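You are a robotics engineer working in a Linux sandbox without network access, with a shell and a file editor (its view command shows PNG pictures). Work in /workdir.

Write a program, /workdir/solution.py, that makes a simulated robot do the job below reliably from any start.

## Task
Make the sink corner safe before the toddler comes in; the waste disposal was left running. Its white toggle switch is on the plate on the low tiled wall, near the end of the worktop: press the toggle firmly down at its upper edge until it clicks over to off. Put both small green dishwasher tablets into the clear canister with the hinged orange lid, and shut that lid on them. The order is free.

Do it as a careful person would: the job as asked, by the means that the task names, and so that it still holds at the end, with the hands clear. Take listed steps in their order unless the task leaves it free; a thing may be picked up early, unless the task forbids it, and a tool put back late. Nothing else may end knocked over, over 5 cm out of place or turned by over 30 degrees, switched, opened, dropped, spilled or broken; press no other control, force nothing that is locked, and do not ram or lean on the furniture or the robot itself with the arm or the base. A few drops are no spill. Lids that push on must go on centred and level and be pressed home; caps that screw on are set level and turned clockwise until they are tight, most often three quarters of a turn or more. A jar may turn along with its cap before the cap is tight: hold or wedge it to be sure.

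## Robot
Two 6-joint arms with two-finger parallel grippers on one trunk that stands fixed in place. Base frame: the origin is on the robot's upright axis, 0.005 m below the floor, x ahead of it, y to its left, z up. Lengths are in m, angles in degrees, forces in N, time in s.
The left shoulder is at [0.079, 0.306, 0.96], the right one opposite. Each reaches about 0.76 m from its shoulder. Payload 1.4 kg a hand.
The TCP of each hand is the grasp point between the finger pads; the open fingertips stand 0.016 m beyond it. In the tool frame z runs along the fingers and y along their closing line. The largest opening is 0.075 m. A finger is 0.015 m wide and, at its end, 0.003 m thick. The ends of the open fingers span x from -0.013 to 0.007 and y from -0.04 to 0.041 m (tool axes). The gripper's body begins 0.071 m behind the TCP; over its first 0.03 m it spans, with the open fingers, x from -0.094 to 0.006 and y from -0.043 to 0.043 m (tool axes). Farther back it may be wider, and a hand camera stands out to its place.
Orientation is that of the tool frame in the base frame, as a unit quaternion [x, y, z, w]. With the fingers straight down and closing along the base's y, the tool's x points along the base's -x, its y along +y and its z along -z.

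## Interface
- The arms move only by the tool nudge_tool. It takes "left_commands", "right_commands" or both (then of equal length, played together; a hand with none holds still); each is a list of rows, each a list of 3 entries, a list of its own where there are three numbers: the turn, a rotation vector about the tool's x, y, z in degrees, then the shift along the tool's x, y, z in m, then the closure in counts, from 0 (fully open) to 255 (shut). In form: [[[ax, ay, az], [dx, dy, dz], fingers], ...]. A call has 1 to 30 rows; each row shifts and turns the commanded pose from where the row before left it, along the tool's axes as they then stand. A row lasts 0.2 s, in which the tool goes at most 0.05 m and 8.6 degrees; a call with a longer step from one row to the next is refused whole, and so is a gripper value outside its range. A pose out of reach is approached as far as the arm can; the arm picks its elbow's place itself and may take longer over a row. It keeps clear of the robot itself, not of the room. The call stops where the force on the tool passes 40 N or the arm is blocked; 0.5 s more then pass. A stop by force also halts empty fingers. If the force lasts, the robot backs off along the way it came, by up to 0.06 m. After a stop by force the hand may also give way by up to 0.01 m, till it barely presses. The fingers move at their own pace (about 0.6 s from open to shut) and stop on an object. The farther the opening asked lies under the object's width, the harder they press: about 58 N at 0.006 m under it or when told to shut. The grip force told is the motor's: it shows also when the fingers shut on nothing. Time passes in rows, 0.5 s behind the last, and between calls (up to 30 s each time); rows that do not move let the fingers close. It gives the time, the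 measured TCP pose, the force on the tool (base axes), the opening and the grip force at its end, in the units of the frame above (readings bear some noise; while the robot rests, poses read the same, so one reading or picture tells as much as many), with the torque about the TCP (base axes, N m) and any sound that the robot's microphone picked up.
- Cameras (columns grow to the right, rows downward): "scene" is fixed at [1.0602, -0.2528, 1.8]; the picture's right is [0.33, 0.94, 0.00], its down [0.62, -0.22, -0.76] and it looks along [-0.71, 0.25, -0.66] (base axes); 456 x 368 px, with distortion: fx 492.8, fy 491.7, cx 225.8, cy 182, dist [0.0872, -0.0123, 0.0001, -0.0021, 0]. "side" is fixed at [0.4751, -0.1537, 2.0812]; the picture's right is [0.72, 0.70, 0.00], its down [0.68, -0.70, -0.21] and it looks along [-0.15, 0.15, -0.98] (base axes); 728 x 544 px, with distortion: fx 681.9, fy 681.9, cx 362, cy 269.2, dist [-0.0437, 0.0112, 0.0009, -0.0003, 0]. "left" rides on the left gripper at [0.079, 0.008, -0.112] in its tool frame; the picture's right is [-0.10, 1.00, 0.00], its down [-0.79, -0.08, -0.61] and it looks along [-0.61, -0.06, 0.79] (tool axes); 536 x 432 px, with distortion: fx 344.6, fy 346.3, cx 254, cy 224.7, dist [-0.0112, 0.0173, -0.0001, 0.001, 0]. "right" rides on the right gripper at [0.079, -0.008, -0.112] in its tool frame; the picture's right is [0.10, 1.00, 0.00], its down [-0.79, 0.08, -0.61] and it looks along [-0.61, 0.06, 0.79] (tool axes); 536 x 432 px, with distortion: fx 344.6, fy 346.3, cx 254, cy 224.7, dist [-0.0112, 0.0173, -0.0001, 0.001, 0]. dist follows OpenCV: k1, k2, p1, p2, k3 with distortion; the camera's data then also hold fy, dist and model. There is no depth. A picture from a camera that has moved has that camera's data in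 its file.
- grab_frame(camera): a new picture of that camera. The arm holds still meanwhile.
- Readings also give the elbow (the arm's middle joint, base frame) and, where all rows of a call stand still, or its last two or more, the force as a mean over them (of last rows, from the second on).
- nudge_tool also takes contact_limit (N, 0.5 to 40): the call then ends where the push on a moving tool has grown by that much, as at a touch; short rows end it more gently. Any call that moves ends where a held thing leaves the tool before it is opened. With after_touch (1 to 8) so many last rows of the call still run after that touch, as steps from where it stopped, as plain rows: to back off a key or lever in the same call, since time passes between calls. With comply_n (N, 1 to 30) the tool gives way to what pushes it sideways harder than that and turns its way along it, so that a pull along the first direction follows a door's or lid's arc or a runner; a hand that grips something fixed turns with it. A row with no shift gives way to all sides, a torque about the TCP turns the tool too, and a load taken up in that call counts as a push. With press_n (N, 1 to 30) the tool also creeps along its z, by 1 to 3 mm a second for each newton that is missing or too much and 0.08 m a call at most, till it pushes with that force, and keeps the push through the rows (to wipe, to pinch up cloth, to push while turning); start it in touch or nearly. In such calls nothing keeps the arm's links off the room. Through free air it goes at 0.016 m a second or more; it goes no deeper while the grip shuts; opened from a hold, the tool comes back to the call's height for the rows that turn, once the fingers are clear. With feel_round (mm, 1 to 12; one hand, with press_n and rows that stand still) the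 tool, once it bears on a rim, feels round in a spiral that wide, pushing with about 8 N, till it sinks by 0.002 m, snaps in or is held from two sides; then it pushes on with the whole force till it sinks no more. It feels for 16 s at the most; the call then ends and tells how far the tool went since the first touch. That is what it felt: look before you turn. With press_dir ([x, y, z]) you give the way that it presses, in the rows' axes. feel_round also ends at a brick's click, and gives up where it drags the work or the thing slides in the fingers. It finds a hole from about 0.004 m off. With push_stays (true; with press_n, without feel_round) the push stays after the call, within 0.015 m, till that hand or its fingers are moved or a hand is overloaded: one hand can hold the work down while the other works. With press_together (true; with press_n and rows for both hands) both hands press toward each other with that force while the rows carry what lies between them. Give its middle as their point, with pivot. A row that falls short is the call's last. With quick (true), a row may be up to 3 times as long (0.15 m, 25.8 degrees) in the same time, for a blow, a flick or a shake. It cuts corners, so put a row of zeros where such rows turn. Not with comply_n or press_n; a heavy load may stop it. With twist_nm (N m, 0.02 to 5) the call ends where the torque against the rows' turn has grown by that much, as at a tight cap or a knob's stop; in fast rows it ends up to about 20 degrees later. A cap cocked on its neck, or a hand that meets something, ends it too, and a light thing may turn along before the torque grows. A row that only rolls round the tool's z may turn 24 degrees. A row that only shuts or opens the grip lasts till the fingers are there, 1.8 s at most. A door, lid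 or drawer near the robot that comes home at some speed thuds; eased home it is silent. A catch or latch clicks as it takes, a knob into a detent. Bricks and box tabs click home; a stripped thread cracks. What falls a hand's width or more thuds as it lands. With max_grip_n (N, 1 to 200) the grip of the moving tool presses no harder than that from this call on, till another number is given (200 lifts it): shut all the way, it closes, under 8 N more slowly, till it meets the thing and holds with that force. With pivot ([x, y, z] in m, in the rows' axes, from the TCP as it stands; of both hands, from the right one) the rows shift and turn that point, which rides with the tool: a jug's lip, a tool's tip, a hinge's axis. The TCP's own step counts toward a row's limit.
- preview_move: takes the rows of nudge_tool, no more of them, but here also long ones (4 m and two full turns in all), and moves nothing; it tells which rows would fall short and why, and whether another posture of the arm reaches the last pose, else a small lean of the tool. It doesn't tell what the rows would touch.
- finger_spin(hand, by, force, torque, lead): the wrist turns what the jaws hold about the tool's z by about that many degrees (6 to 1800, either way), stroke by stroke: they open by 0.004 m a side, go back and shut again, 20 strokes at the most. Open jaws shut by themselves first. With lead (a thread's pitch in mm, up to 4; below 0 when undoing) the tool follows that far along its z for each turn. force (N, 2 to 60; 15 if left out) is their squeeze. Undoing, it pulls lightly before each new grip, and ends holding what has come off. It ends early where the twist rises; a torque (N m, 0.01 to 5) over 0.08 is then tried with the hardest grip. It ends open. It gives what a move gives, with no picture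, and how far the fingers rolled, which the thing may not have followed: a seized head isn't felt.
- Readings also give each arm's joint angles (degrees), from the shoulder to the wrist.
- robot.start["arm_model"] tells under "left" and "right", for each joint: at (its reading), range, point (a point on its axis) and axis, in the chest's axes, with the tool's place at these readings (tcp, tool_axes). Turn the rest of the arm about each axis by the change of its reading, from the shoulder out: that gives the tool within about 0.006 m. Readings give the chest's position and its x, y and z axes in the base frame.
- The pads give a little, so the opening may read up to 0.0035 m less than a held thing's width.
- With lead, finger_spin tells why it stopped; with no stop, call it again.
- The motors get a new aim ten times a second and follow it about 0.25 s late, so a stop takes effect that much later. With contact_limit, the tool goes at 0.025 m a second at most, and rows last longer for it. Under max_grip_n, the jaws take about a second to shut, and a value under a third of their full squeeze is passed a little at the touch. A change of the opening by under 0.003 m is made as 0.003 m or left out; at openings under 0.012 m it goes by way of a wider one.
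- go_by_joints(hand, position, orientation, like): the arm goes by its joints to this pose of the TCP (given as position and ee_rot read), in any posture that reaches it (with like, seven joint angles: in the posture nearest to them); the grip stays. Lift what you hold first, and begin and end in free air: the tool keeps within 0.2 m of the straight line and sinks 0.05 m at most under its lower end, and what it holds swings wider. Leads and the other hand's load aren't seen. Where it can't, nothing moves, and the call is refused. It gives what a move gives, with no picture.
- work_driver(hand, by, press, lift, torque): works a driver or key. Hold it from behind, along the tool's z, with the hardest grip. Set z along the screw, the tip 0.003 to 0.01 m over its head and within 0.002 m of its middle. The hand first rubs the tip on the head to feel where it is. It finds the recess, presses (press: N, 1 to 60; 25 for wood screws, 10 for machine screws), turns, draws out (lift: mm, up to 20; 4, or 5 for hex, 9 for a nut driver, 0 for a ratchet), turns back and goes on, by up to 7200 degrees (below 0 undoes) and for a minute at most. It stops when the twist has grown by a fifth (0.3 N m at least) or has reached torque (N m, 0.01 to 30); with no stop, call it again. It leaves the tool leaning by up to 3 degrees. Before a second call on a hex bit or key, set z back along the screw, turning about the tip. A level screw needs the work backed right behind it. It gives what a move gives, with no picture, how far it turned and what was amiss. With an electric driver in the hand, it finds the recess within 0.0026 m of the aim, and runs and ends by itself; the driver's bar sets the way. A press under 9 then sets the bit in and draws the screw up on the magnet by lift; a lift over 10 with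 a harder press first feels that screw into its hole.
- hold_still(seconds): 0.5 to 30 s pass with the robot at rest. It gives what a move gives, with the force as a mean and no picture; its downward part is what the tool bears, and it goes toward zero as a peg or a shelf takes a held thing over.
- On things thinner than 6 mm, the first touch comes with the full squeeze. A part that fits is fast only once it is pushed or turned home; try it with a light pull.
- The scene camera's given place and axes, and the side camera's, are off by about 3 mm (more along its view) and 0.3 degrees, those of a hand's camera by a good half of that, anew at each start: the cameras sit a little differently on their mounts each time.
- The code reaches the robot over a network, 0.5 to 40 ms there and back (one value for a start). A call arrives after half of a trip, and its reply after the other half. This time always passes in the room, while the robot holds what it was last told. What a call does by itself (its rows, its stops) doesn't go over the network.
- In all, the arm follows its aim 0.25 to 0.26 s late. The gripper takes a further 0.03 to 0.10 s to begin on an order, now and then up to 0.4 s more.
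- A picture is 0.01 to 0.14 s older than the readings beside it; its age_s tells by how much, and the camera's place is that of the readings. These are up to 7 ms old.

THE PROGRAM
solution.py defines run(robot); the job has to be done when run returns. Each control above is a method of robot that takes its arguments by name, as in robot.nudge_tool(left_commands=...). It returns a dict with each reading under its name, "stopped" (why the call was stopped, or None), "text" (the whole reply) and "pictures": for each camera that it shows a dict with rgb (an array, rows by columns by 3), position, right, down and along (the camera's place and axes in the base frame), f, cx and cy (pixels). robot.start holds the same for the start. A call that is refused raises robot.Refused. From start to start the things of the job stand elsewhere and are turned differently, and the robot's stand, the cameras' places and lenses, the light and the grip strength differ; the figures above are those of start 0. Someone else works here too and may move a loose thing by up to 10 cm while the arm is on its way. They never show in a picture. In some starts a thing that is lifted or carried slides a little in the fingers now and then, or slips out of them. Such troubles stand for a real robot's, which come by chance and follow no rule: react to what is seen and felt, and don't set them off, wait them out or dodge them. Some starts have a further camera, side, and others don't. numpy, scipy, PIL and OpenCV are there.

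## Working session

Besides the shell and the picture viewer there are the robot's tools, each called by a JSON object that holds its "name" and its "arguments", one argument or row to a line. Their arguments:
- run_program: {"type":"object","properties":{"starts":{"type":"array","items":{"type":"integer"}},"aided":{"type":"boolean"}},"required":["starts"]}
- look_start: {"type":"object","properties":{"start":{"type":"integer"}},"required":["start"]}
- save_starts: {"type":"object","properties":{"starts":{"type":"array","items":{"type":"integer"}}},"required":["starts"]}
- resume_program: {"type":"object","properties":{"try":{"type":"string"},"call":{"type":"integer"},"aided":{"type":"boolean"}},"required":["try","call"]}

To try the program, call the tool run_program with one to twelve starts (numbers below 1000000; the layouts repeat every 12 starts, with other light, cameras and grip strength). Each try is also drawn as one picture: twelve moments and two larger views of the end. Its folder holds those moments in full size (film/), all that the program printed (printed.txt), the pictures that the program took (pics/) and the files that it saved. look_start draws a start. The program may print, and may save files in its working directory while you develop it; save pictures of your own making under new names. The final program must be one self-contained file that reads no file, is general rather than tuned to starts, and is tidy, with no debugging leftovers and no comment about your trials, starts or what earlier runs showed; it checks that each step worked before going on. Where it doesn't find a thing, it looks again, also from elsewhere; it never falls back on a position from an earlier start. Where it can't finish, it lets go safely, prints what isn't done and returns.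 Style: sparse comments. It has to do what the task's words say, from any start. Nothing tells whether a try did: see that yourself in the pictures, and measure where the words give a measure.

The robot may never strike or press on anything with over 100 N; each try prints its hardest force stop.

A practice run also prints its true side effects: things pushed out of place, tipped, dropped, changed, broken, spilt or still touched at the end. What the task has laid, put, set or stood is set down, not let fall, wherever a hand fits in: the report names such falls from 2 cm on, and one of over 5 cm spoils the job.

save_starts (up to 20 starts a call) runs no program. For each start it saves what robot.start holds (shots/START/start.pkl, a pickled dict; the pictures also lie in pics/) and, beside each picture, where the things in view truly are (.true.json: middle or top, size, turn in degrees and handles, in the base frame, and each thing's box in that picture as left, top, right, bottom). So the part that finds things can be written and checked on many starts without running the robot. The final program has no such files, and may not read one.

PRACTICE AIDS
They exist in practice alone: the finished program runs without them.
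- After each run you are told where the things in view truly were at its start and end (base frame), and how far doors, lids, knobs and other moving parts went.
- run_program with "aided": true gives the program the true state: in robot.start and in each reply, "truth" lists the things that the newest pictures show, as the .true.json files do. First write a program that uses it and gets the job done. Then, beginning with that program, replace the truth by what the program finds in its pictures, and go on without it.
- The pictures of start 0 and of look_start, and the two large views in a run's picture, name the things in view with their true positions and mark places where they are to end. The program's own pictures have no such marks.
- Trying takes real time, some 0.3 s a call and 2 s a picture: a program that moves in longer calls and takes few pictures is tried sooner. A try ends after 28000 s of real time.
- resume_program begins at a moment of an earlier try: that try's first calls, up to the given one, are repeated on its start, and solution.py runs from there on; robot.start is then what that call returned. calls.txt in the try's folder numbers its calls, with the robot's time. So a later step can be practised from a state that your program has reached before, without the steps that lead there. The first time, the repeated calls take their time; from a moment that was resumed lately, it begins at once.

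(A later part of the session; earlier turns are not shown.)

```bash
cd /workdir && cat src/e_world.py src/f_space.py
```

```text
# ---------------------------------------------------------------- what is known

PLAY = np.array([0.3, 0.35, 0.45, 0.45, 0.4, 0.4]) * DEG
RIM = TOP + DEPTH + 0.005


class World:
    """A joint Gaussian estimate of the room, the loose things, and the cameras' and joints' errors."""

    def __init__(self, arms):
        self.arms = arms
        spreads = {"room": [1, 1, 0.008, 1], "canister": [1] * 7, "tablet": [1] * 4}
        wobble = np.array([0.002, 0.002, 0.004, 0.004, 0.004, 0.004])
        spreads.update({"scene mount": wobble, "side mount": wobble})
        for name in arms:
            spreads.update({name + " offset": np.array([1.2, 2.2, 2.8, 2.8, 2, 2.3]) * DEG,
                            name + " play": PLAY, name + " mount": 0.5 * wobble})
        ends = np.cumsum([len(s) for s in spreads.values()])
        self.slots = {name: np.arange(end - len(s), end) for (name, s), end in zip(spreads.items(), ends)}
        self.state = np.zeros(ends[-1])
        self.cov = np.diag(np.concatenate(list(spreads.values())) ** 2)
        self.state[self.slots["canister"]] = [0, 0.3, RIM, 0, 0, 0, WIDE_OPEN]
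        self.canister_seen = False
        self.tablets = []

    def __getitem__(self, name):
        return self.state[self.slots[name]]

    def involved(self, thing, views):
        names = {"room", thing.name}
        names |= {name for name in self.slots for view in views if name.startswith(view.name)}
        return np.sort(np.concatenate([self.slots[name] for name in names]))

    def afresh(self, name, value, spread):
        """Mean and covariance with one entry forgotten."""
        mean, cov, slot = self.state.copy(), self.cov.copy(), self.slots[name]
        mean[slot] = value
        cov[slot, :] = cov[:, slot] = 0
        cov[slot, slot] = np.square(spread)
        return mean, cov

    def arm_moved(self, arm, angle):
        slot, keep = self.slots[arm.name + " play"], np.exp(-angle / 0.25)
        self.state[slot] *= keep
        self.cov[slot, :] *= keep
        self.cov[:, slot] *= keep
        self.cov[slot, slot] += (1 - keep ** 2) * PLAY ** 2

    def joint_error(self, arm, states=None):
        states = self.state if states is None else states
        return states[..., self.slots[arm.name + " offset"]] + states[..., self.slots[arm.name + " play"]]

    def other(self, arm):
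        return self.arms["left" if arm.name == "right" else "right"]

    def posture(self, arm):
        return arm.read + self.joint_error(arm)

    def tool(self, arm):
        return arm.forward(self.posture(arm)) @ inv(arm.forward(arm.read)) @ arm.read_pose

    def camera(self, view, states):
        wobble = states[..., self.slots[view.name + " mount"]]
        T = view.arm.forward(view.read + self.joint_error(view.arm, states)) @ view.mount if view.arm else view.pose
        return T @ pose(wobble[..., :3]) @ turn(wobble[..., 3:])

    def frames(self, thing, states):
        T, own = upright(states[..., self.slots["room"]]), states[..., self.slots[thing.name]]
        if thing is ROOM:
            return [T]
        if thing is CANISTER:
            T = T @ upright(own) @ turn(own[..., 4:7] * [1, 1, 0])
            return [T, T @ lid_pose(own[..., 6])]
        return [T @ upright(own) @ thing.rest]

    def where(self, thing):
        return self.frames(thing, self.state)[0]

    @property
    def lid(self):
        return self.frames(CANISTER, self.state)[1]

    @property
    def lid_angle(self):
        return self["canister"][6]

    def in_sight(self, view, points, thing):
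        eye = at(self.camera(view, self.state))
        rays = points - eye
        free = np.full(len(points), eye[2] > self["room"][2] + TOP)
        for arm, read, width in view.postures:
            if arm is not view.arm:
                centres, radii = arm.balls(read + self.joint_error(arm), width)
                t = np.clip((centres - eye) @ rays.T / np.sum(rays * rays, 1), 0, 1)
                free &= (norm(eye + t[..., None] * rays - centres[:, None], axis=2) > radii[:, None]).all(0)
        if self.canister_seen and thing is not CANISTER:
            lid = self.lid
            for part in LID:
                if part.hinged:
                    free &= part.hit(apply(inv(lid), eye), rays @ lid[:3, :3]) > 1
        return free

    def draw(self, mean, cov, count):
        values, vectors = np.linalg.eigh(cov)
        return mean + RNG.normal(size=(count, len(mean))) @ (vectors * np.sqrt(np.maximum(values, 0))).T

    def rate(self, thing, views, centre, states, blur):
        total = np.zeros(len(states))
        for view in views:
            outline = Outline(self, thing, view, centre)
            if len(outline.rows):
                total += np.concatenate([outline.score(states[k:k + 1000], blur) for k in range(0, len(states), 1000)])
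        return total

    def search(self, thing, views, groups, jitter, mean, cov, keep):
        """Rates groups of similar guesses against the views, and fits from the most promising."""
        leaders = []
        for group in groups:
            rating = self.rate(thing, views, group.mean(0), group, 3)
            leaders.append((rating.max(), group[rating.argmax()]))
        leaders.sort(key=lambda leader: -leader[0])
        refined = []
        for _, best in leaders[:3 * keep]:
            for blur, scale in ((3, 1), (2, 0.15)):
                group = np.r_[[best], self.draw(best, scale * jitter, 200)]
                rating = self.rate(thing, views, best, group, blur)
                best = group[rating.argmax()]
            refined.append((rating.max(), best))
        refined.sort(key=lambda leader: -leader[0])
        return max((Fit(self, thing, views, best, mean, cov) for _, best in refined[:keep]), key=lambda f: f.merit)

    def guesses(self, name, mean, low, high, count, others=0.3):
        """States with one entry drawn evenly from a range."""
        states = self.draw(mean, others * self.cov, count)
        states[:, self.slots[name]] = RNG.uniform(low, high, (count, len(low)))
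        return states

    def jitter(self, name, spread, others=0.2):
        cov, slot = others * self.afresh(name, 0, 0)[1], self.slots[name]
        cov[slot, slot] = np.square(spread)
        return cov

    def find_room(self, views):
        """Searches all that lies before the robot for the corner of the worktop."""
        mean, cov = self.afresh("room", [0.6, -0.2, 1.031, 0.5], [1, 1, 0.007, 1])
        groups = [self.guesses("room", mean, [0.3, -0.85, 1.031, yaw], [1.05, 0.45, 1.031, yaw + 4 * DEG], 3000)
                  for yaw in np.arange(-32, 100, 4) * DEG]
        fit = self.search(ROOM, views, groups, self.jitter("room", [0.012, 0.012, 0.003, 0.03]), mean, cov, 6)
        for _ in range(2):
            best, span = fit.state[self.slots["room"]], np.array([0.04, 0.04, 0.005, 0.07])
            groups = [self.guesses("room", mean, best - span, best + span, 500) for _ in range(6)]
            again = self.search(ROOM, views, groups, self.jitter("room", [0.005, 0.005, 0.003, 0.01]), mean, cov, 3)
            fit = max(fit, again, key=lambda f: f.merit)
        return fit

    def see_room(self, views):
        """Finds the errors of the views' cameras and arms from the room's edges."""
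        groups = [self.draw(self.state, scale * self.cov, 300) for scale in np.linspace(0.2, 2.5, 9)]
        return self.believe(self.search(ROOM, views, groups, 0.1 * self.cov, self.state, self.cov, 3), 25, 0.35)

    def toggle_down(self, view):
        """By how much better the picture fits a toggle that points down than one that points up."""
        wall = inv(self.camera(view, self.state)) @ self.where(ROOM)
        points, tangents = TOGGLE.edges[:, :3], TOGGLE.edges[:, 3:]
        scores = []
        for angle in (-20 * DEG, 20 * DEG):
            T = wall @ pose(RNG.normal(0, 0.0008, (60, 3))) @ turn(X, angle)
            pixels, ahead = view.pixels(apply(T, points)), view.pixels(apply(T, points + 1e-3 * tangents))
            wanted, whole = view.edge("grey", 1, pixels, unit(ahead - pixels)[..., ::-1] * [1, -1], np.False_)
            scores.append(np.mean((wanted / (whole + 1)) ** 2, 1).max())
        return scores[0] - scores[1]

    def believe(self, fit, support, share):
        good = fit.support >= support and fit.share >= share and fit.surprise < 45
        if good:
            self.state, self.cov = fit.state, fit.cov
        return good

    def seek_canister(self, views, angles):
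        """Searches the whole worktop for the lid."""
        span = np.ptp(angles)
        mean, cov = self.afresh("canister", [0, 0.3, RIM, 0, 0, 0, np.mean(angles)],
                                [1, 1, 0.002, 30, 0.02, 0.02, 0.01 + span])
        tints = [(view, view.channel("orange"), inv(self.camera(view, mean))) for view in views]
        groups = []
        for angle in angles:
            for yaw in np.arange(0, 360, 15) * DEG:
                group = self.guesses("canister", mean, [END, 0.05, RIM, yaw, 0, 0, angle],
                                     [0.3, FRONT, RIM, yaw + 15 * DEG, 0, 0, angle], 2500)
                middle = apply(self.frames(CANISTER, group)[1], [0, -0.069, 0.007])
                tint = sum(sample(orange, view.pixels(apply(T, middle))) for view, orange, T in tints)
                groups.append(group[np.argsort(-tint)[:400]])
        jitter = self.jitter("canister", [0.007, 0.007, 0, 0.1, 0, 0, 0.1 * span])
        return self.search(CANISTER, views, groups, jitter, mean, cov, 4)

    def see_canister(self, views, angles):
        """Follows the canister, whose lid stands about at one of the angles, also if it was moved."""
        fits = []
        if self.canister_seen:
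            slot, span = self.slots["canister"], np.ptp(angles)
            mean, cov = self.state.copy(), self.cov.copy()
            mean[slot[6]] = np.mean(angles)
            cov[slot, slot] += np.square([0.002, 0.002, 0.0003, 0.02, 0.003, 0.003, 0.002])
            groups = [self.draw(mean, cov, 300) for _ in angles]
            for group, angle in zip(groups, angles):
                group[:, slot[6]] = RNG.normal(angle, 0.4 * span / len(angles), len(group))
            jitter = 0.2 * np.cov(groups[0].T)
            cov[slot[6], slot[6]] += span ** 2
            fits.append(self.search(CANISTER, views, groups, jitter, mean, cov, 2))
        if not fits or fits[0].share < 0.5:
            fits.append(self.seek_canister(views, angles[::2]))
            fits[-1].merit -= 3
        stored, before = self.stored(), self["canister"]
        found = self.believe(max(fits, key=lambda f: f.merit), 15, 0.3)
        for tablet in stored:
            tablet.spot = apply(upright(self["canister"]) @ inv(upright(before)), tablet.spot)
            tablet.yaw += self["canister"][3] - before[3]
        self.canister_seen |= found
        return found

    def overlooked(self, view, points):
        """The pixels of points of the room, and whether the view shows them from well above."""
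        to_camera = inv(self.camera(view, self.state)) @ self.where(ROOM)
        pixels = view.pixels(apply(to_camera, points))
        return pixels, (sample(view.valid, pixels) > 0.5) & (unit(at(inv(to_camera)) - points)[..., 2] > 0.5)

    def green_spots(self, view):
        """Places on the worktop where a tablet may lie, in the room frame."""
        x, y = np.meshgrid(np.arange(END - 0.02, 0.5, 0.002), np.arange(0, FRONT + 0.02, 0.002))
        grid = at(shift(x, y, TOP + THICK))
        pixels, valid = self.overlooked(view, grid)
        green = sample(view.channel("green"), pixels)
        green = np.maximum(green - np.median(np.r_[0, green[valid]]), 0) * valid
        peaks = cv2.GaussianBlur(green, (0, 0), 4) - cv2.GaussianBlur(green, (0, 0), 14)
        eye = at(inv(self.where(ROOM)) @ self.camera(view, self.state))
        spots = []
        while peaks.max() > 2.5 and len(spots) < 4:
            spot = grid.reshape(-1, 3)[peaks.argmax()]
            peaks[norm(grid - spot, axis=2) < 0.022] = 0
            if box_distance(np.linspace(spot, eye, 100), [RACK]).min() > 0:
                spots.append(spot)
        return spots

    def in_canister(self, spot):
        x, y, _ = apply(inv(self.where(CANISTER)) @ self.where(ROOM), spot)
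        return BOWL.distance(x, y, -DEPTH / 2) < 0

    def stored(self):
        return [tablet for tablet in self.tablets if self.in_canister(tablet.spot)]

    def loose(self):
        return [tablet for tablet in self.tablets if not self.in_canister(tablet.spot)]

    def ground(self, spot):
        """The height that a thing at this spot lies on, and its uncertainty."""
        if self.in_canister(spot):
            return self["canister"][2] + FLOOR, 0.003
        from_mat = box_distance(np.r_[spot[:2], 0], [MAT + np.r_[-Z, Z]])
        return np.interp(from_mat, [-0.02, 0.02], [MAT[5], TOP]), 0.002 if from_mat < 0.025 else 0.0007

    def fit_tablet(self, view, spot):
        best = None
        for rest in TABLET_RESTS:
            ground, doubt = self.ground(spot)
            middle = np.r_[spot[:2], ground + np.abs(rest[2, :3]) @ TABLET_HALF]
            mean, cov = self.afresh("tablet", [*middle, 0], [0.05, 0.05, doubt, 30])
            span = np.array([0.014, 0.014, 0])
            groups = [self.guesses("tablet", mean, [*middle - span, yaw], [*middle + span, yaw + 20 * DEG], 200, 0)
                      for yaw in np.arange(0, 180, 20) * DEG]
            jitter = self.jitter("tablet", [0.002, 0.002, 0, 0.1], 0)
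            fit = self.search(Tablet(middle, 0, rest), [view], groups, jitter, mean, cov, 2)
            if best is None or fit.share > best.share + 0.08 and fit.support > 0.8 * best.support:
                best = fit
            if best.share > 0.52:
                break
        return self.placed(best)

    def placed(self, fit):
        fit.thing.spot, (fit.thing.yaw,) = np.split(fit.state[self.slots["tablet"]], [3])
        return fit

    def see_tablets(self, views):
        """Notes the tablets that the views show, and forgets loose ones that they show to be gone."""
        fits = []
        for view in views:
            spots = self.green_spots(view)
            fits += [self.fit_tablet(view, spot) for spot in spots]
            for tablet in self.loose():
                rim = tablet.spot + 0.02 * np.array([X, Y, -X, -Y])
                shown = self.overlooked(view, rim)[1] & self.in_sight(view, apply(self.where(ROOM), rim), ROOM)
                if shown.all() and all(norm(spot - tablet.spot) > 0.025 for spot in spots):
                    self.tablets.remove(tablet)
        seen = []
        for fit in sorted(fits, key=lambda fit: -fit.merit):
            tablet, clear = fit.thing, fit.support > 18 and fit.share > 0.48
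            if fit.support > 9 and fit.share > 0.4 and tablet.apart(seen) and (clear or tablet.apart(self.tablets)):
                seen.append(tablet)
                former = self.stored() if self.in_canister(tablet.spot) else [
                    old for old in self.loose() if not tablet.apart([old])]
                if former:
                    self.tablets.remove(min(former, key=lambda old: norm(old.spot - tablet.spot)))
        self.tablets += seen

    def track(self, tablet, view):
        """Learns where the hand stands against a tablet, and tells whether that still lies at its spot."""
        mean, cov = self.afresh("tablet", [*tablet.spot, tablet.yaw], [0.005, 0.005, self.ground(tablet.spot)[1], 0.12])
        groups = [self.draw(mean, scale * cov, 400) for scale in (0.3, 0.6, 1, 1.5, 2, 3)]
        fit = self.search(tablet, [view], groups, 0.1 * cov, mean, cov, 3)
        return self.believe(fit, 12, 0.45) and bool(self.placed(fit))


# ---------------------------------------------------------------- free space

TRUNK = [[-0.06, -0.42, 0.84, 0.175, 0.42, 0.9], [-0.07, -0.03, 0.9, 0, 0.03, 1.7], [-0.1, -0.1, 0, 0.1, 0.1, 0.9]]


def coordinates(frame, points):
    local = apply(inv(frame), points)
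    return np.ascontiguousarray(np.moveaxis(local, -1, 0), np.float32)


class Gaps:
    """How far each ball of an arm stays from the things around it, for any array of postures."""

    def __init__(self, world, arm, q, width):
        self.world, self.arm = world, arm
        self.centres, radii = arm.balls(q, width)
        self.radii = np.float32(radii)
        self.in_room = apply(inv(world.where(ROOM)), self.centres)

    def furniture(self):
        return box_distance(self.in_room, FURNITURE) - self.radii

    def robot(self, parked=False):
        other = self.world.other(self.arm)
        centres, radii = other.balls(other.home if parked else self.world.posture(other), other.width)
        mine = self.centres[..., 1::2, :]
        apart = cdist(mine.reshape(-1, 3), centres[::3]) - radii[::3] - 0.02
        nearest = np.minimum(apart.min(1).reshape(mine.shape[:-1]), box_distance(mine, TRUNK))
        return nearest - self.radii[1::2]

    def bowl(self):
        x, y, z = coordinates(self.world.where(CANISTER), self.centres)
        return np.maximum(BOWL.distance(x, y, z), -HOLLOW.distance(x, y, z)) - self.radii

    def lid(self):
        return lid_distance(coordinates(self.world.lid, self.centres)) - self.radii

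    def tablets(self, but=None):
        gaps = [box_distance(apply(inv(tablet.place), self.in_room), [np.r_[-TABLET_HALF, TABLET_HALF]])
                for tablet in self.world.tablets if but is None or tablet.apart([but])]
        return np.min(gaps + [np.ones(self.centres.shape[:-1])], 0) - self.radii

    def things(self):
        """The least gap in the room; a held tablet also has to stay low over the worktop."""
        gaps = [self.furniture(), self.bowl(), self.lid(), self.tablets()]
        if self.arm.held is not None:
            x, y, z = np.moveaxis(self.in_room[..., -8:, :].mean(-2, keepdims=True), -1, 0)
            gaps += [x - END + 0.03, FRONT - y + 0.03, TOP + 0.36 - z]
        return np.concatenate(gaps, -1).min(-1)


class Route:
    """A way through joint space that keeps a margin, which may shrink toward ends that lie closer."""
    WEIGHTS = np.array([1, 1, 0.8, 0.5, 0.4, 0.2])

    def __init__(self, world, arm, goal, width):
        self.world, self.arm, self.width = world, arm, width
        self.ends = np.array([np.clip(world.posture(arm), arm.low, arm.high), goal])
        self.end_gaps = self.clearance(self.ends)

    def clearance(self, q):
        gaps = Gaps(self.world, self.arm, q, self.width)
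        return np.minimum(gaps.things(), gaps.robot().min(-1))

    def find(self):
        if self.end_gaps[1] < 0:
            raise NoWay(f"no room for the {self.arm.name} arm where it is to go")
        for self.margin, tries in ((0.045, 200), (0.028, 300), (0.015, 500), (0.007, 1000)):
            path = list(self.ends) if self.free(*self.ends) else self.explore(tries)
            if path:
                return self.shorten(path)
        raise NoWay(f"no free way for the {self.arm.name} arm")

    def free(self, a, b):
        q = np.linspace(a, b, int(np.abs(b - a) @ self.WEIGHTS / 0.03) + 2)
        away = np.abs(q[:, None] - self.ends) @ self.WEIGHTS
        needed = np.minimum(self.margin, (self.end_gaps - 0.004 + 1.5 * self.margin * away).min(1))
        return (self.clearance(q) >= needed).all()

    def explore(self, tries):
        trees = [[[end]] for end in self.ends]

        def nearest(tree, q):
            return min(tree, key=lambda path: np.abs(path[-1] - q) @ self.WEIGHTS)

        for k in range(tries):
            grown, other = trees[k % 2], trees[1 - k % 2]
            around = self.ends[0] + RNG.random() * (self.ends[1] - self.ends[0])
            aim = np.clip(RNG.normal(around, RNG.uniform(0.1, 0.9)), self.arm.low + 0.05, self.arm.high - 0.05)
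            path = nearest(grown, aim)
            step = aim - path[-1]
            q = path[-1] + step * min(1, RNG.uniform(0.15, 0.7) / np.abs(step).max())
            if self.free(path[-1], q):
                grown.append(path + [q])
                rest = nearest(other, q)
                if self.free(q, rest[-1]):
                    return (grown[-1] + rest[::-1])[::-1 if k % 2 else 1]
        return None

    def shorten(self, path):
        for _ in range(60):
            i, j = np.sort(RNG.integers(0, len(path) - 1, 2))
            a, b = (path[k] + (path[k + 1] - path[k]) * np.clip(RNG.uniform(-0.3, 1.3), 0, 1) for k in (i, j))
            if i < j and self.free(a, b):
                path = path[:i + 1] + [a, b] + path[j + 1:]
```

```bash
cd /workdir && cat src/g_moves.py src/h_driver.py
```

```text
# ---------------------------------------------------------------- manoeuvres

ANY_AIM = [(0.8, 3.6), (-1.4, 1.4), (-2.0, 2.0)]
PINCH = np.array([-0.002, 0, 0.009])
HANDLE = np.array([0, 0.016, 0.0095])


def strain(value, easy, limit):
    """0 where all values of a candidate are easy, 1 where the worst is at its limit."""
    return np.maximum((easy - value) / (easy - limit), 0).reshape(len(value), -1).max(1)


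def line(T, way, count):
    """Poses that lead from T + way to T."""
    return pose(np.linspace(1, 0, count)[:, None] * way[:, None]) @ T[:, None]


def leaning(yaw, tilt, dip):
    """Fingers down, turned about the vertical, tilted about their closing line, and that line dipped."""
    return turn(Z, yaw) @ turn(X, dip) @ turn(Y, np.pi - tilt)


def fingertips(width):
    return [(x, y, 0.016) for x in (-0.006, 0.004) for y in (-width / 2, width / 2)]


def release_width(arm):
    return 2 * np.abs(arm.held[1, :3]) @ TABLET_HALF + 0.012


def held_lean(arm, T):
    return np.arccos(np.clip(T[:, -1, 2, :3] @ arm.held_up, -1, 1))


class Manoeuvre:
    """A short row of tool poses with free parameters, which are chosen to strain no limit."""
    width = 0.0

    def __init__(self, world, arm, ranges):
        self.world, self.arm = world, arm
        self.low, self.high = np.transpose(ranges)
        self.choose(self.low, self.high, 70)
        self.possible = self.cost < 8

    def choose(self, low, high, rounds):
        x = RNG.uniform(low, high, (6000, len(low)))
        cost = self.costs(x)
        order = np.argsort(cost)[:70]
        x, cost = x[order], cost[order]
        for _ in range(rounds):
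            good = RNG.choice(np.argsort(cost)[:12], len(x))
            step = RNG.uniform(0.3, 0.9, (len(x), 1)) * (x[good] - x + RNG.permutation(x) - RNG.permutation(x))
            trial = np.clip(x + step * (RNG.random(x.shape) < 0.9), (low + x) / 2, (high + x) / 2)
            trial_cost = self.costs(trial)
            x, cost = np.where((trial_cost < cost)[:, None], trial, x), np.minimum(trial_cost, cost)
        self.choice, self.cost = x[[cost.argmin()]], cost.min()

    def revise(self):
        """Adapts the choice a little to the newest estimate of the world, and tells whether it will still do."""
        if self.costs(self.choice)[0] > self.cost + 0.2:
            leeway = 0.05 * (self.high - self.low)
            self.choose(*np.clip(self.choice + [-leeway, leeway], self.low, self.high), 25)
        return self.cost < 16

    def costs(self, x):
        T = self.poses(*x.T)
        q = self.arm.inverse(T)
        slack = self.arm.slack(q).min(1)
        cost = 1e6 - slack
        k = np.flatnonzero(slack > 0)[:600]
        if len(k):
            gaps = Gaps(self.world, self.arm, q[k], self.width)
            strains = np.array([strain(slack[k], 0.2, 0), strain(gaps.robot(parked=True), 0.03, 0),
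                                *self.strains(T[k], gaps, *x[k].T)])
            cost[k] = np.sum(strains ** 2 + 50 * np.maximum(strains - 1, 0), 0)
        return cost

    @property
    def path(self):
        """The chosen poses, by the newest estimate of the world."""
        return self.poses(*self.choice.T)[0]

    def sight_strain(self, T, target):
        eye = at(T @ self.arm.mount)
        local = coordinates(self.world.lid, np.linspace(eye, target, 14, axis=1))
        return np.minimum(strain(lid_distance(local), 0.025, -0.01), 1)


class Park(Manoeuvre):
    """Folds the arm up over its base."""
    width = OPEN

    def __init__(self, world, arm):
        super().__init__(world, arm, FOLDED[:, None] + np.outer([1.1, 0.5, 0.4, 0.5, 0.5, 0.1], [-1, 1]))

    def poses(self, *joints):
        return self.arm.forward(np.transpose(joints))[:, None]

    def strains(self, T, gaps, *joints):
        return [strain(gaps.furniture(), 0.09, 0.02), strain(np.minimum(gaps.bowl(), gaps.lid()), 0.09, 0.02),
                strain(norm(np.transpose(joints) - FOLDED, axis=1), 0, 2)]


class Look(Manoeuvre):
    """Points the hand's camera at a target, from about the given direction and distance."""

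    def __init__(self, world, arm, target, direction, distance):
        self.target, self.direction, self.distance = target, unit(direction), distance
        self.width = arm.width if arm.held is not None else OPEN
        super().__init__(world, arm, ANY_AIM + [(0.9 * distance, 0.65)])

    def poses(self, pitch, yaw, roll, distance):
        local = apply(self.arm.mount, distance[:, None] * unit([0, -0.24, 1]))
        return self.arm.aimed(self.target, np.c_[pitch, yaw, roll], local)[:, None]

    def strains(self, T, gaps, pitch, yaw, roll, distance):
        direction = unit(at(T @ self.arm.mount) - self.target)
        return [strain(gaps.things(), 0.065, 0.02), strain(norm(direction - self.direction, axis=-1), 0, 1.3),
                strain(distance, self.distance, 0.8), strain(np.abs(np.c_[yaw, roll]), 0, 5),
                self.sight_strain(T[:, 0], self.target)]


class Flick(Manoeuvre):
    """Brings the shut fingertips over the toggle and down through its handle."""

    def __init__(self, world, arm):
        super().__init__(world, arm, ANY_AIM + [(0, 0.012)])

    def poses(self, pitch, yaw, roll, overlap):
        handle = apply(self.world.where(ROOM), HANDLE)
        T = self.arm.aimed(handle, np.c_[pitch, yaw, roll], TIP - overlap[:, None] * Z)
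        above = shift(0, 0, 0.022) @ T
        return np.stack([above @ shift(0, 0, -0.05), above, T, shift(0, 0, -0.03) @ T], 1)

    def strains(self, T, gaps, pitch, yaw, roll, overlap):
        furniture = gaps.furniture()
        return [strain(furniture[..., BODY], 0.03, 0.008), strain(furniture[..., FINGERS], 0.007, 0.002),
                strain(np.minimum(gaps.bowl(), gaps.lid()), 0.04, 0.01), strain(overlap, 0.007, -0.003),
                strain(-T[:, 0, 2, 2], 0.45, -0.5), strain(-T[:, 0, 2, 2], 0.6, 1.2)]


class Grasp(Manoeuvre):
    """Lowers the open fingers round a tablet."""
    width = 0.056

    def __init__(self, world, arm, tablet):
        self.tablet = tablet
        super().__init__(world, arm, [(-4, 4), (-0.5, 1.45), (-0.2, 0.2), (-0.008, 0.008), (-0.8, 1.1)])

    def poses(self, yaw, tilt, dip, along, approach):
        room, place = self.world.where(ROOM), self.tablet.place
        T = pose(self.tablet.spot) @ turn(Z, self.tablet.yaw + yaw) @ shift(along, 0, 0)
        way = 0.065 * (T @ turn(-Y, approach))[:, :3, 2]
        T = T @ leaning(0, tilt, dip) @ pose(-PINCH)
        T[:, 2, 3] += apply(place, TABLET_CORNERS)[:, 2].min() + 0.001 - apply(T, fingertips(self.width))[..., 2].min(1)
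        return room @ line(T, way, 4)

    def strains(self, T, gaps, yaw, tilt, dip, along, approach):
        target = self.world.where(ROOM) @ self.tablet.place
        breadth = 2 * np.abs(T[:, 0, :3, 1] @ target[:3, :3]) @ TABLET_HALF
        furniture = gaps.furniture()
        return [strain(furniture[..., BODY], 0.02, 0.003), strain(furniture[..., FINGERS], -0.001, -0.006),
                strain(np.minimum(gaps.bowl(), gaps.lid()), 0.02, 0.002),
                strain(gaps.tablets(but=self.tablet), 0.008, -0.004), strain(breadth, 0.026, 0.062),
                strain(np.abs(wrap(yaw, np.pi / 2)), 0, 0.5), strain(np.abs(dip), 0, 0.25),
                strain(np.abs(along), 0, 0.012), strain(np.abs(tilt - 0.45), 0, 1.6),
                strain(np.abs(approach - tilt), 0, 1.5), self.sight_strain(T[:, 0], at(target)),
                strain(self.steepness(T), 0.3, -0.8)]

    def steepness(self, T):
        """The sine of the angle at which the hand's camera looks down on the tablet."""
        return unit(at(T @ self.arm.mount) - apply(self.world.where(ROOM), self.tablet.spot))[..., 2]


class Deposit(Manoeuvre):
    """Lowers the held tablet to the canister's floor."""

    def __init__(self, world, arm):
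        self.width = release_width(arm)
        super().__init__(world, arm, [(1.9, 3.6), *ANY_AIM[1:], (-0.04, 0.04), (-0.04, 0.04), (0.002, 0.036),
                                      (-1, 1), (-1, 1)])

    def poses(self, pitch, yaw, roll, x, y, height, slant_x, slant_y):
        middle = apply(self.world.where(CANISTER), np.c_[x, y, FLOOR + THICK / 2 + height])
        T = self.arm.aimed(middle, np.c_[pitch, yaw, roll], at(self.arm.held))
        return line(T, 0.115 * at(shift(slant_x, slant_y, 1)), 7)

    def strains(self, T, gaps, pitch, yaw, roll, x, y, height, slant_x, slant_y):
        across, along, up = coordinates(self.world.where(CANISTER), gaps.centres)
        outward = HOLLOW.outline(across, along)
        within = beyond(np.maximum(-outward, outward - 0.045), up) - gaps.radii
        return [strain(within, 0.015, 0.002), strain(gaps.lid(), 0.025, 0.002),
                strain(gaps.furniture()[..., BODY], 0.03, 0.008), strain(gaps.tablets(), 0.01, -0.008),
                strain(held_lean(self.arm, T), 0, 1.1), strain(height, 0.002, 0.036), strain(height, 0.01, 0.036),
                strain(up - gaps.radii - FLOOR, 0.002, -0.002), strain(np.hypot(slant_x, slant_y), 0, 3)]


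class SetDown(Manoeuvre):
    """Lays the held tablet on the bare worktop, where the taker gets at it well."""

    def __init__(self, world, arm, taker):
        self.taker, self.width = taker, release_width(arm)
        super().__init__(world, arm, [(1.4, 3.6), *ANY_AIM[1:], (END, 0.15), (0.05, FRONT)])

    def poses(self, pitch, yaw, roll, x, y):
        ground = apply(self.world.where(ROOM), at(shift(x, y, TOP + 0.002)))
        T = self.arm.aimed(ground, np.c_[pitch, yaw, roll], at(self.arm.held))
        lowest = np.r_[apply(self.arm.held, TABLET_CORNERS), fingertips(self.width)]
        T[:, 2, 3] += ground[:, 2] - apply(T, lowest)[..., 2].min(1)
        return line(T, at(shift(0, 0 * x, 0.05)), 3)

    def strains(self, T, gaps, pitch, yaw, roll, x, y):
        spot = at(T[:, -1] @ self.arm.held)
        toward = (self.taker.base - spot) * [1, 1, 0]
        access = np.linspace(spot, spot + 0.15 * unit(toward) + 0.1 * Z, 4, axis=1)
        bowl, lid = (coordinates(frame, access) for frame in self.world.frames(CANISTER, self.world.state))
        free = np.minimum(BOWL.distance(*bowl), lid_distance(lid))
        return [strain(gaps.furniture()[..., BODY], 0.02, 0.004), strain(gaps.furniture(), 0.001, -0.002),
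                strain(np.minimum(gaps.bowl(), gaps.lid()), 0.025, 0.005), strain(gaps.tablets(), 0.04, 0.005),
                strain(np.minimum(x - END, FRONT - y), 0.06, 0.02), strain(norm(toward, axis=1), 0.5, 0.68),
                strain(free, 0.08, 0.02), strain(held_lean(self.arm, T), 0, 0.9)]


class Swing(Manoeuvre):
    """Leads the shut fingertips round the hinge, behind the lid, clear of the pump that follows it."""

    def __init__(self, world, arm):
        super().__init__(world, arm, 2 * ANY_AIM + [(-0.058, 0.058), (0.06, 0.15), (0.5, 0.9)])

    def poses(self, *values):
        x, radius, last = (v[:, None] for v in values[6:])
        first = self.world.lid_angle
        share = np.linspace(0, 1, 7)
        angle = (first + 0.04 / radius) * (1 - share) + (last * first / WIDE_OPEN + 0.016 / radius) * share
        tip = at(self.world.where(CANISTER) @ lid_pose(angle) @ shift(x, -radius, 0))
        aims = np.linspace(np.transpose(values[:3]), np.transpose(values[3:6]), len(share), axis=1)
        return self.arm.aimed(tip, aims)

    def strains(self, T, gaps, *values):
        across, radius, last = values[6:]
        hinge = self.world.where(CANISTER) @ lid_pose(0)
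        x, y, z = coordinates(hinge, gaps.centres)
        _, tip_y, tip_z = coordinates(hinge, apply(T, TIP))
        reach = np.hypot(y, z)
        behind = reach * wrap(np.arctan2(z, -y) - np.arctan2(tip_z, -tip_y)[..., None])
        outline = np.minimum(LID[0].outline(x, -reach), LID[2].outline(x, -reach))
        swept = beyond(outline, behind) - gaps.radii
        pump = np.minimum(beyond(np.abs(x) - 0.022, reach - 0.119),
                          beyond(np.abs(x) - 0.045, np.abs(reach - 0.101) - 0.01)) - gaps.radii
        overlap = -np.minimum(LID[0].outline(across, -radius), np.maximum(np.abs(across) - 0.021, radius - 0.154))
        swivel = np.abs(np.subtract(values[:3], values[3:6])).T
        return [strain(gaps.furniture(), 0.03, 0.008), strain(gaps.bowl(), 0.025, 0.006),
                strain(gaps.lid()[:, 0], 0.018, 0.005), strain(swept[..., BODY], 0.015, -0.002),
                strain(swept[..., FINGERS], -0.008, -0.025), strain(pump, 0.012, -0.002),
                strain(overlap, 0.018, 0.004), strain(last, 0.6, 1), strain(swivel, 0, 4)]


class Press(Manoeuvre):
    """Sets the shut fingertips on the lid's front, between its buttons."""

    def __init__(self, world, arm):
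        super().__init__(world, arm, [(1.7, 3.6), *ANY_AIM[1:], (-0.055, 0.055), (0.06, 0.122)])

    def poses(self, pitch, yaw, roll, x, radius):
        lid = self.world.where(CANISTER) @ lid_pose(np.linspace(self.world.lid_angle, 0, 4))
        tip = at(lid @ shift(x[:, None], -radius[:, None], np.array([0.05, 0.03, 0.02, 0.017])))
        return self.arm.aimed(tip, np.c_[pitch, yaw, roll][:, None])

    def strains(self, T, gaps, pitch, yaw, roll, x, radius):
        lid = self.world.where(CANISTER) @ lid_pose(np.linspace(self.world.lid_angle, 0, 4))
        local = coordinates(lid, gaps.centres)
        controls = np.min([part.distance(*local) for part in LID[5:]], 0) - gaps.radii
        return [strain(gaps.furniture(), 0.03, 0.008), strain(controls, 0.018, 0.005),
                strain((LID[0].distance(*local) - gaps.radii)[..., BODY], 0.025, 0.006),
                strain(-LID[1].outline(x, -radius), 0.013, 0.003), strain(radius, 0.11, 0),
                strain(-T[:, 0, 2, 2], 0.8, 0)]


# ---------------------------------------------------------------- driving the robot

STIFFNESS = np.array([80, 80, 80, 10, 10, 10])
GRIP_FORCE = 25


class Driver:
    """Moves the arms by the world's estimate of where they truly are, and takes pictures."""

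    def __init__(self, robot):
        self.robot = robot
        self.arms = {name: Arm(name, robot.start) for name in ("left", "right")}
        self.world = World(self.arms)
        self.fixed = [name for name in ("scene", "side") if name in robot.start["pictures"]]
        self.heard, self.stops = "", 0

    def view(self, camera):
        return View(camera, self.robot.grab_frame(camera=camera)["pictures"][camera], self.arms)

    def send(self, arm, aims):
        """Commands the motors through these joint values, one row each."""
        closure = round(255 * (1 - np.clip(arm.opening / OPEN, 0, 1)))
        aims = np.clip(aims, arm.low, arm.high)
        poses = arm.forward(aims)
        steps = inv(np.r_[[arm.command], poses[:-1]]) @ poses
        rows = [[(turn_of(step) / DEG).tolist(), at(step).tolist(), closure] for step in steps]
        try:
            reply = self.robot.nudge_tool(**{arm.name + "_commands": rows}, max_grip_n=GRIP_FORCE)
        except self.robot.Refused as refusal:
            raise Trouble(f"a move was refused: {refusal}") from refusal
        before = arm.read
        for each in self.arms.values():
            each.update(reply)
        self.world.arm_moved(arm, np.abs(arm.read - before).max())
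        self.heard = str(reply.get("heard", ""))
        arm.command, arm.aim = poses[-1], aims[-1]
        if reply["stopped"] or any("as far as the arm can" in key for key in reply):
            arm.command, arm.aim, arm.trim = arm.read_pose, arm.read, 0
            self.stops += bool(reply["stopped"])
            raise Trouble(f"the {arm.name} arm did not get there: {reply['stopped'] or 'out of reach'}")

    def follow(self, arm, postures, stride):
        """Goes through the postures, easing in and out, by at most the stride a row."""
        corners = np.r_[[arm.aim], np.clip(postures - self.world.joint_error(arm) + arm.trim, arm.low, arm.high)]
        q = np.linspace(corners[:-1], corners[1:], 30, axis=1).reshape(-1, 6)
        T = arm.forward(q)
        steps = inv(T[:-1]) @ T[1:]
        angles = np.maximum(norm(turn_of(steps), axis=1), np.abs(np.diff(q, axis=0)).max(1))
        length = np.r_[0, np.cumsum(np.maximum(norm(at(steps), axis=1), angles / 3) / stride + 1e-9)]
        marks = np.linspace(0, length[-1], int(length[-1] / 26) + 2)
        for first, last in zip(marks, marks[1:]):
            ticks = np.arange(1, np.ceil(last - first) + 4)
            pace = np.minimum(np.minimum(ticks, ticks[::-1]), 4)
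            done = first + (last - first) * np.cumsum(pace) / pace.sum()
            self.send(arm, np.transpose([np.interp(done, length, joint) for joint in q.T]))

    def rest(self, arm, rows=2):
        self.send(arm, [arm.aim] * rows)

    def grip(self, arm, opening):
        if opening != arm.opening:
            arm.opening = opening
            self.rest(arm, 3)

    def travel(self, arm, posture):
        path = Route(self.world, arm, posture, max(arm.width, arm.opening)).find()
        arm.trim = 0
        self.follow(arm, path[1:], 0.025 if arm.held is None else 0.016)
        self.rest(arm)
        if norm(at(arm.command - arm.read_pose)) > 0.04:
            self.follow(arm, np.array([self.world.posture(arm)]), 0.025)
            raise Trouble(f"something is in the {arm.name} arm's way")

    def glide(self, arm, T, stride=0.008):
        """Goes straight to a nearby pose."""
        way = inv(T) @ self.world.tool(arm)
        share = np.linspace(0.8, 0, 5)[:, None]
        self.follow(arm, arm.inverse(T @ pose(share * at(way)) @ turn(share * turn_of(way))), stride)

    def settle(self, arm, T, tolerance=0.0015):
        """Makes up for sag and friction till the tool stands at the pose."""
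        for _ in range(5):
            miss = inv(self.world.tool(arm)) @ T
            if norm(at(miss)) < tolerance and norm(turn_of(miss)) < 12 * tolerance:
                break
            if norm(at(miss)) > 0.025:
                raise Trouble(f"something holds the {arm.name} hand back")
            correction = 0.7 * (arm.inverse(T) - self.world.posture(arm))
            arm.trim = arm.trim + correction
            self.send(arm, arm.aim + np.outer([0.5, 1], correction))

    def reach(self, arm, T, tolerance=0.0015):
        self.glide(arm, T)
        self.settle(arm, T, tolerance)

    def bear_down(self, arm, T, forces):
        """Presses down at the pose with each of the forces in turn, and yields the tool's height over it."""
        q = arm.inverse(T)
        heights = apply(arm.forward(q + 1e-4 * np.eye(6)), TIP)[:, 2]
        lever = (heights - apply(T, TIP)[2]) / 1e-4
        for force in forces:
            self.follow(arm, np.array([q - force * lever / STIFFNESS]), 0.01)
            yield apply(self.world.tool(arm), TIP)[2] - apply(T, TIP)[2]
```

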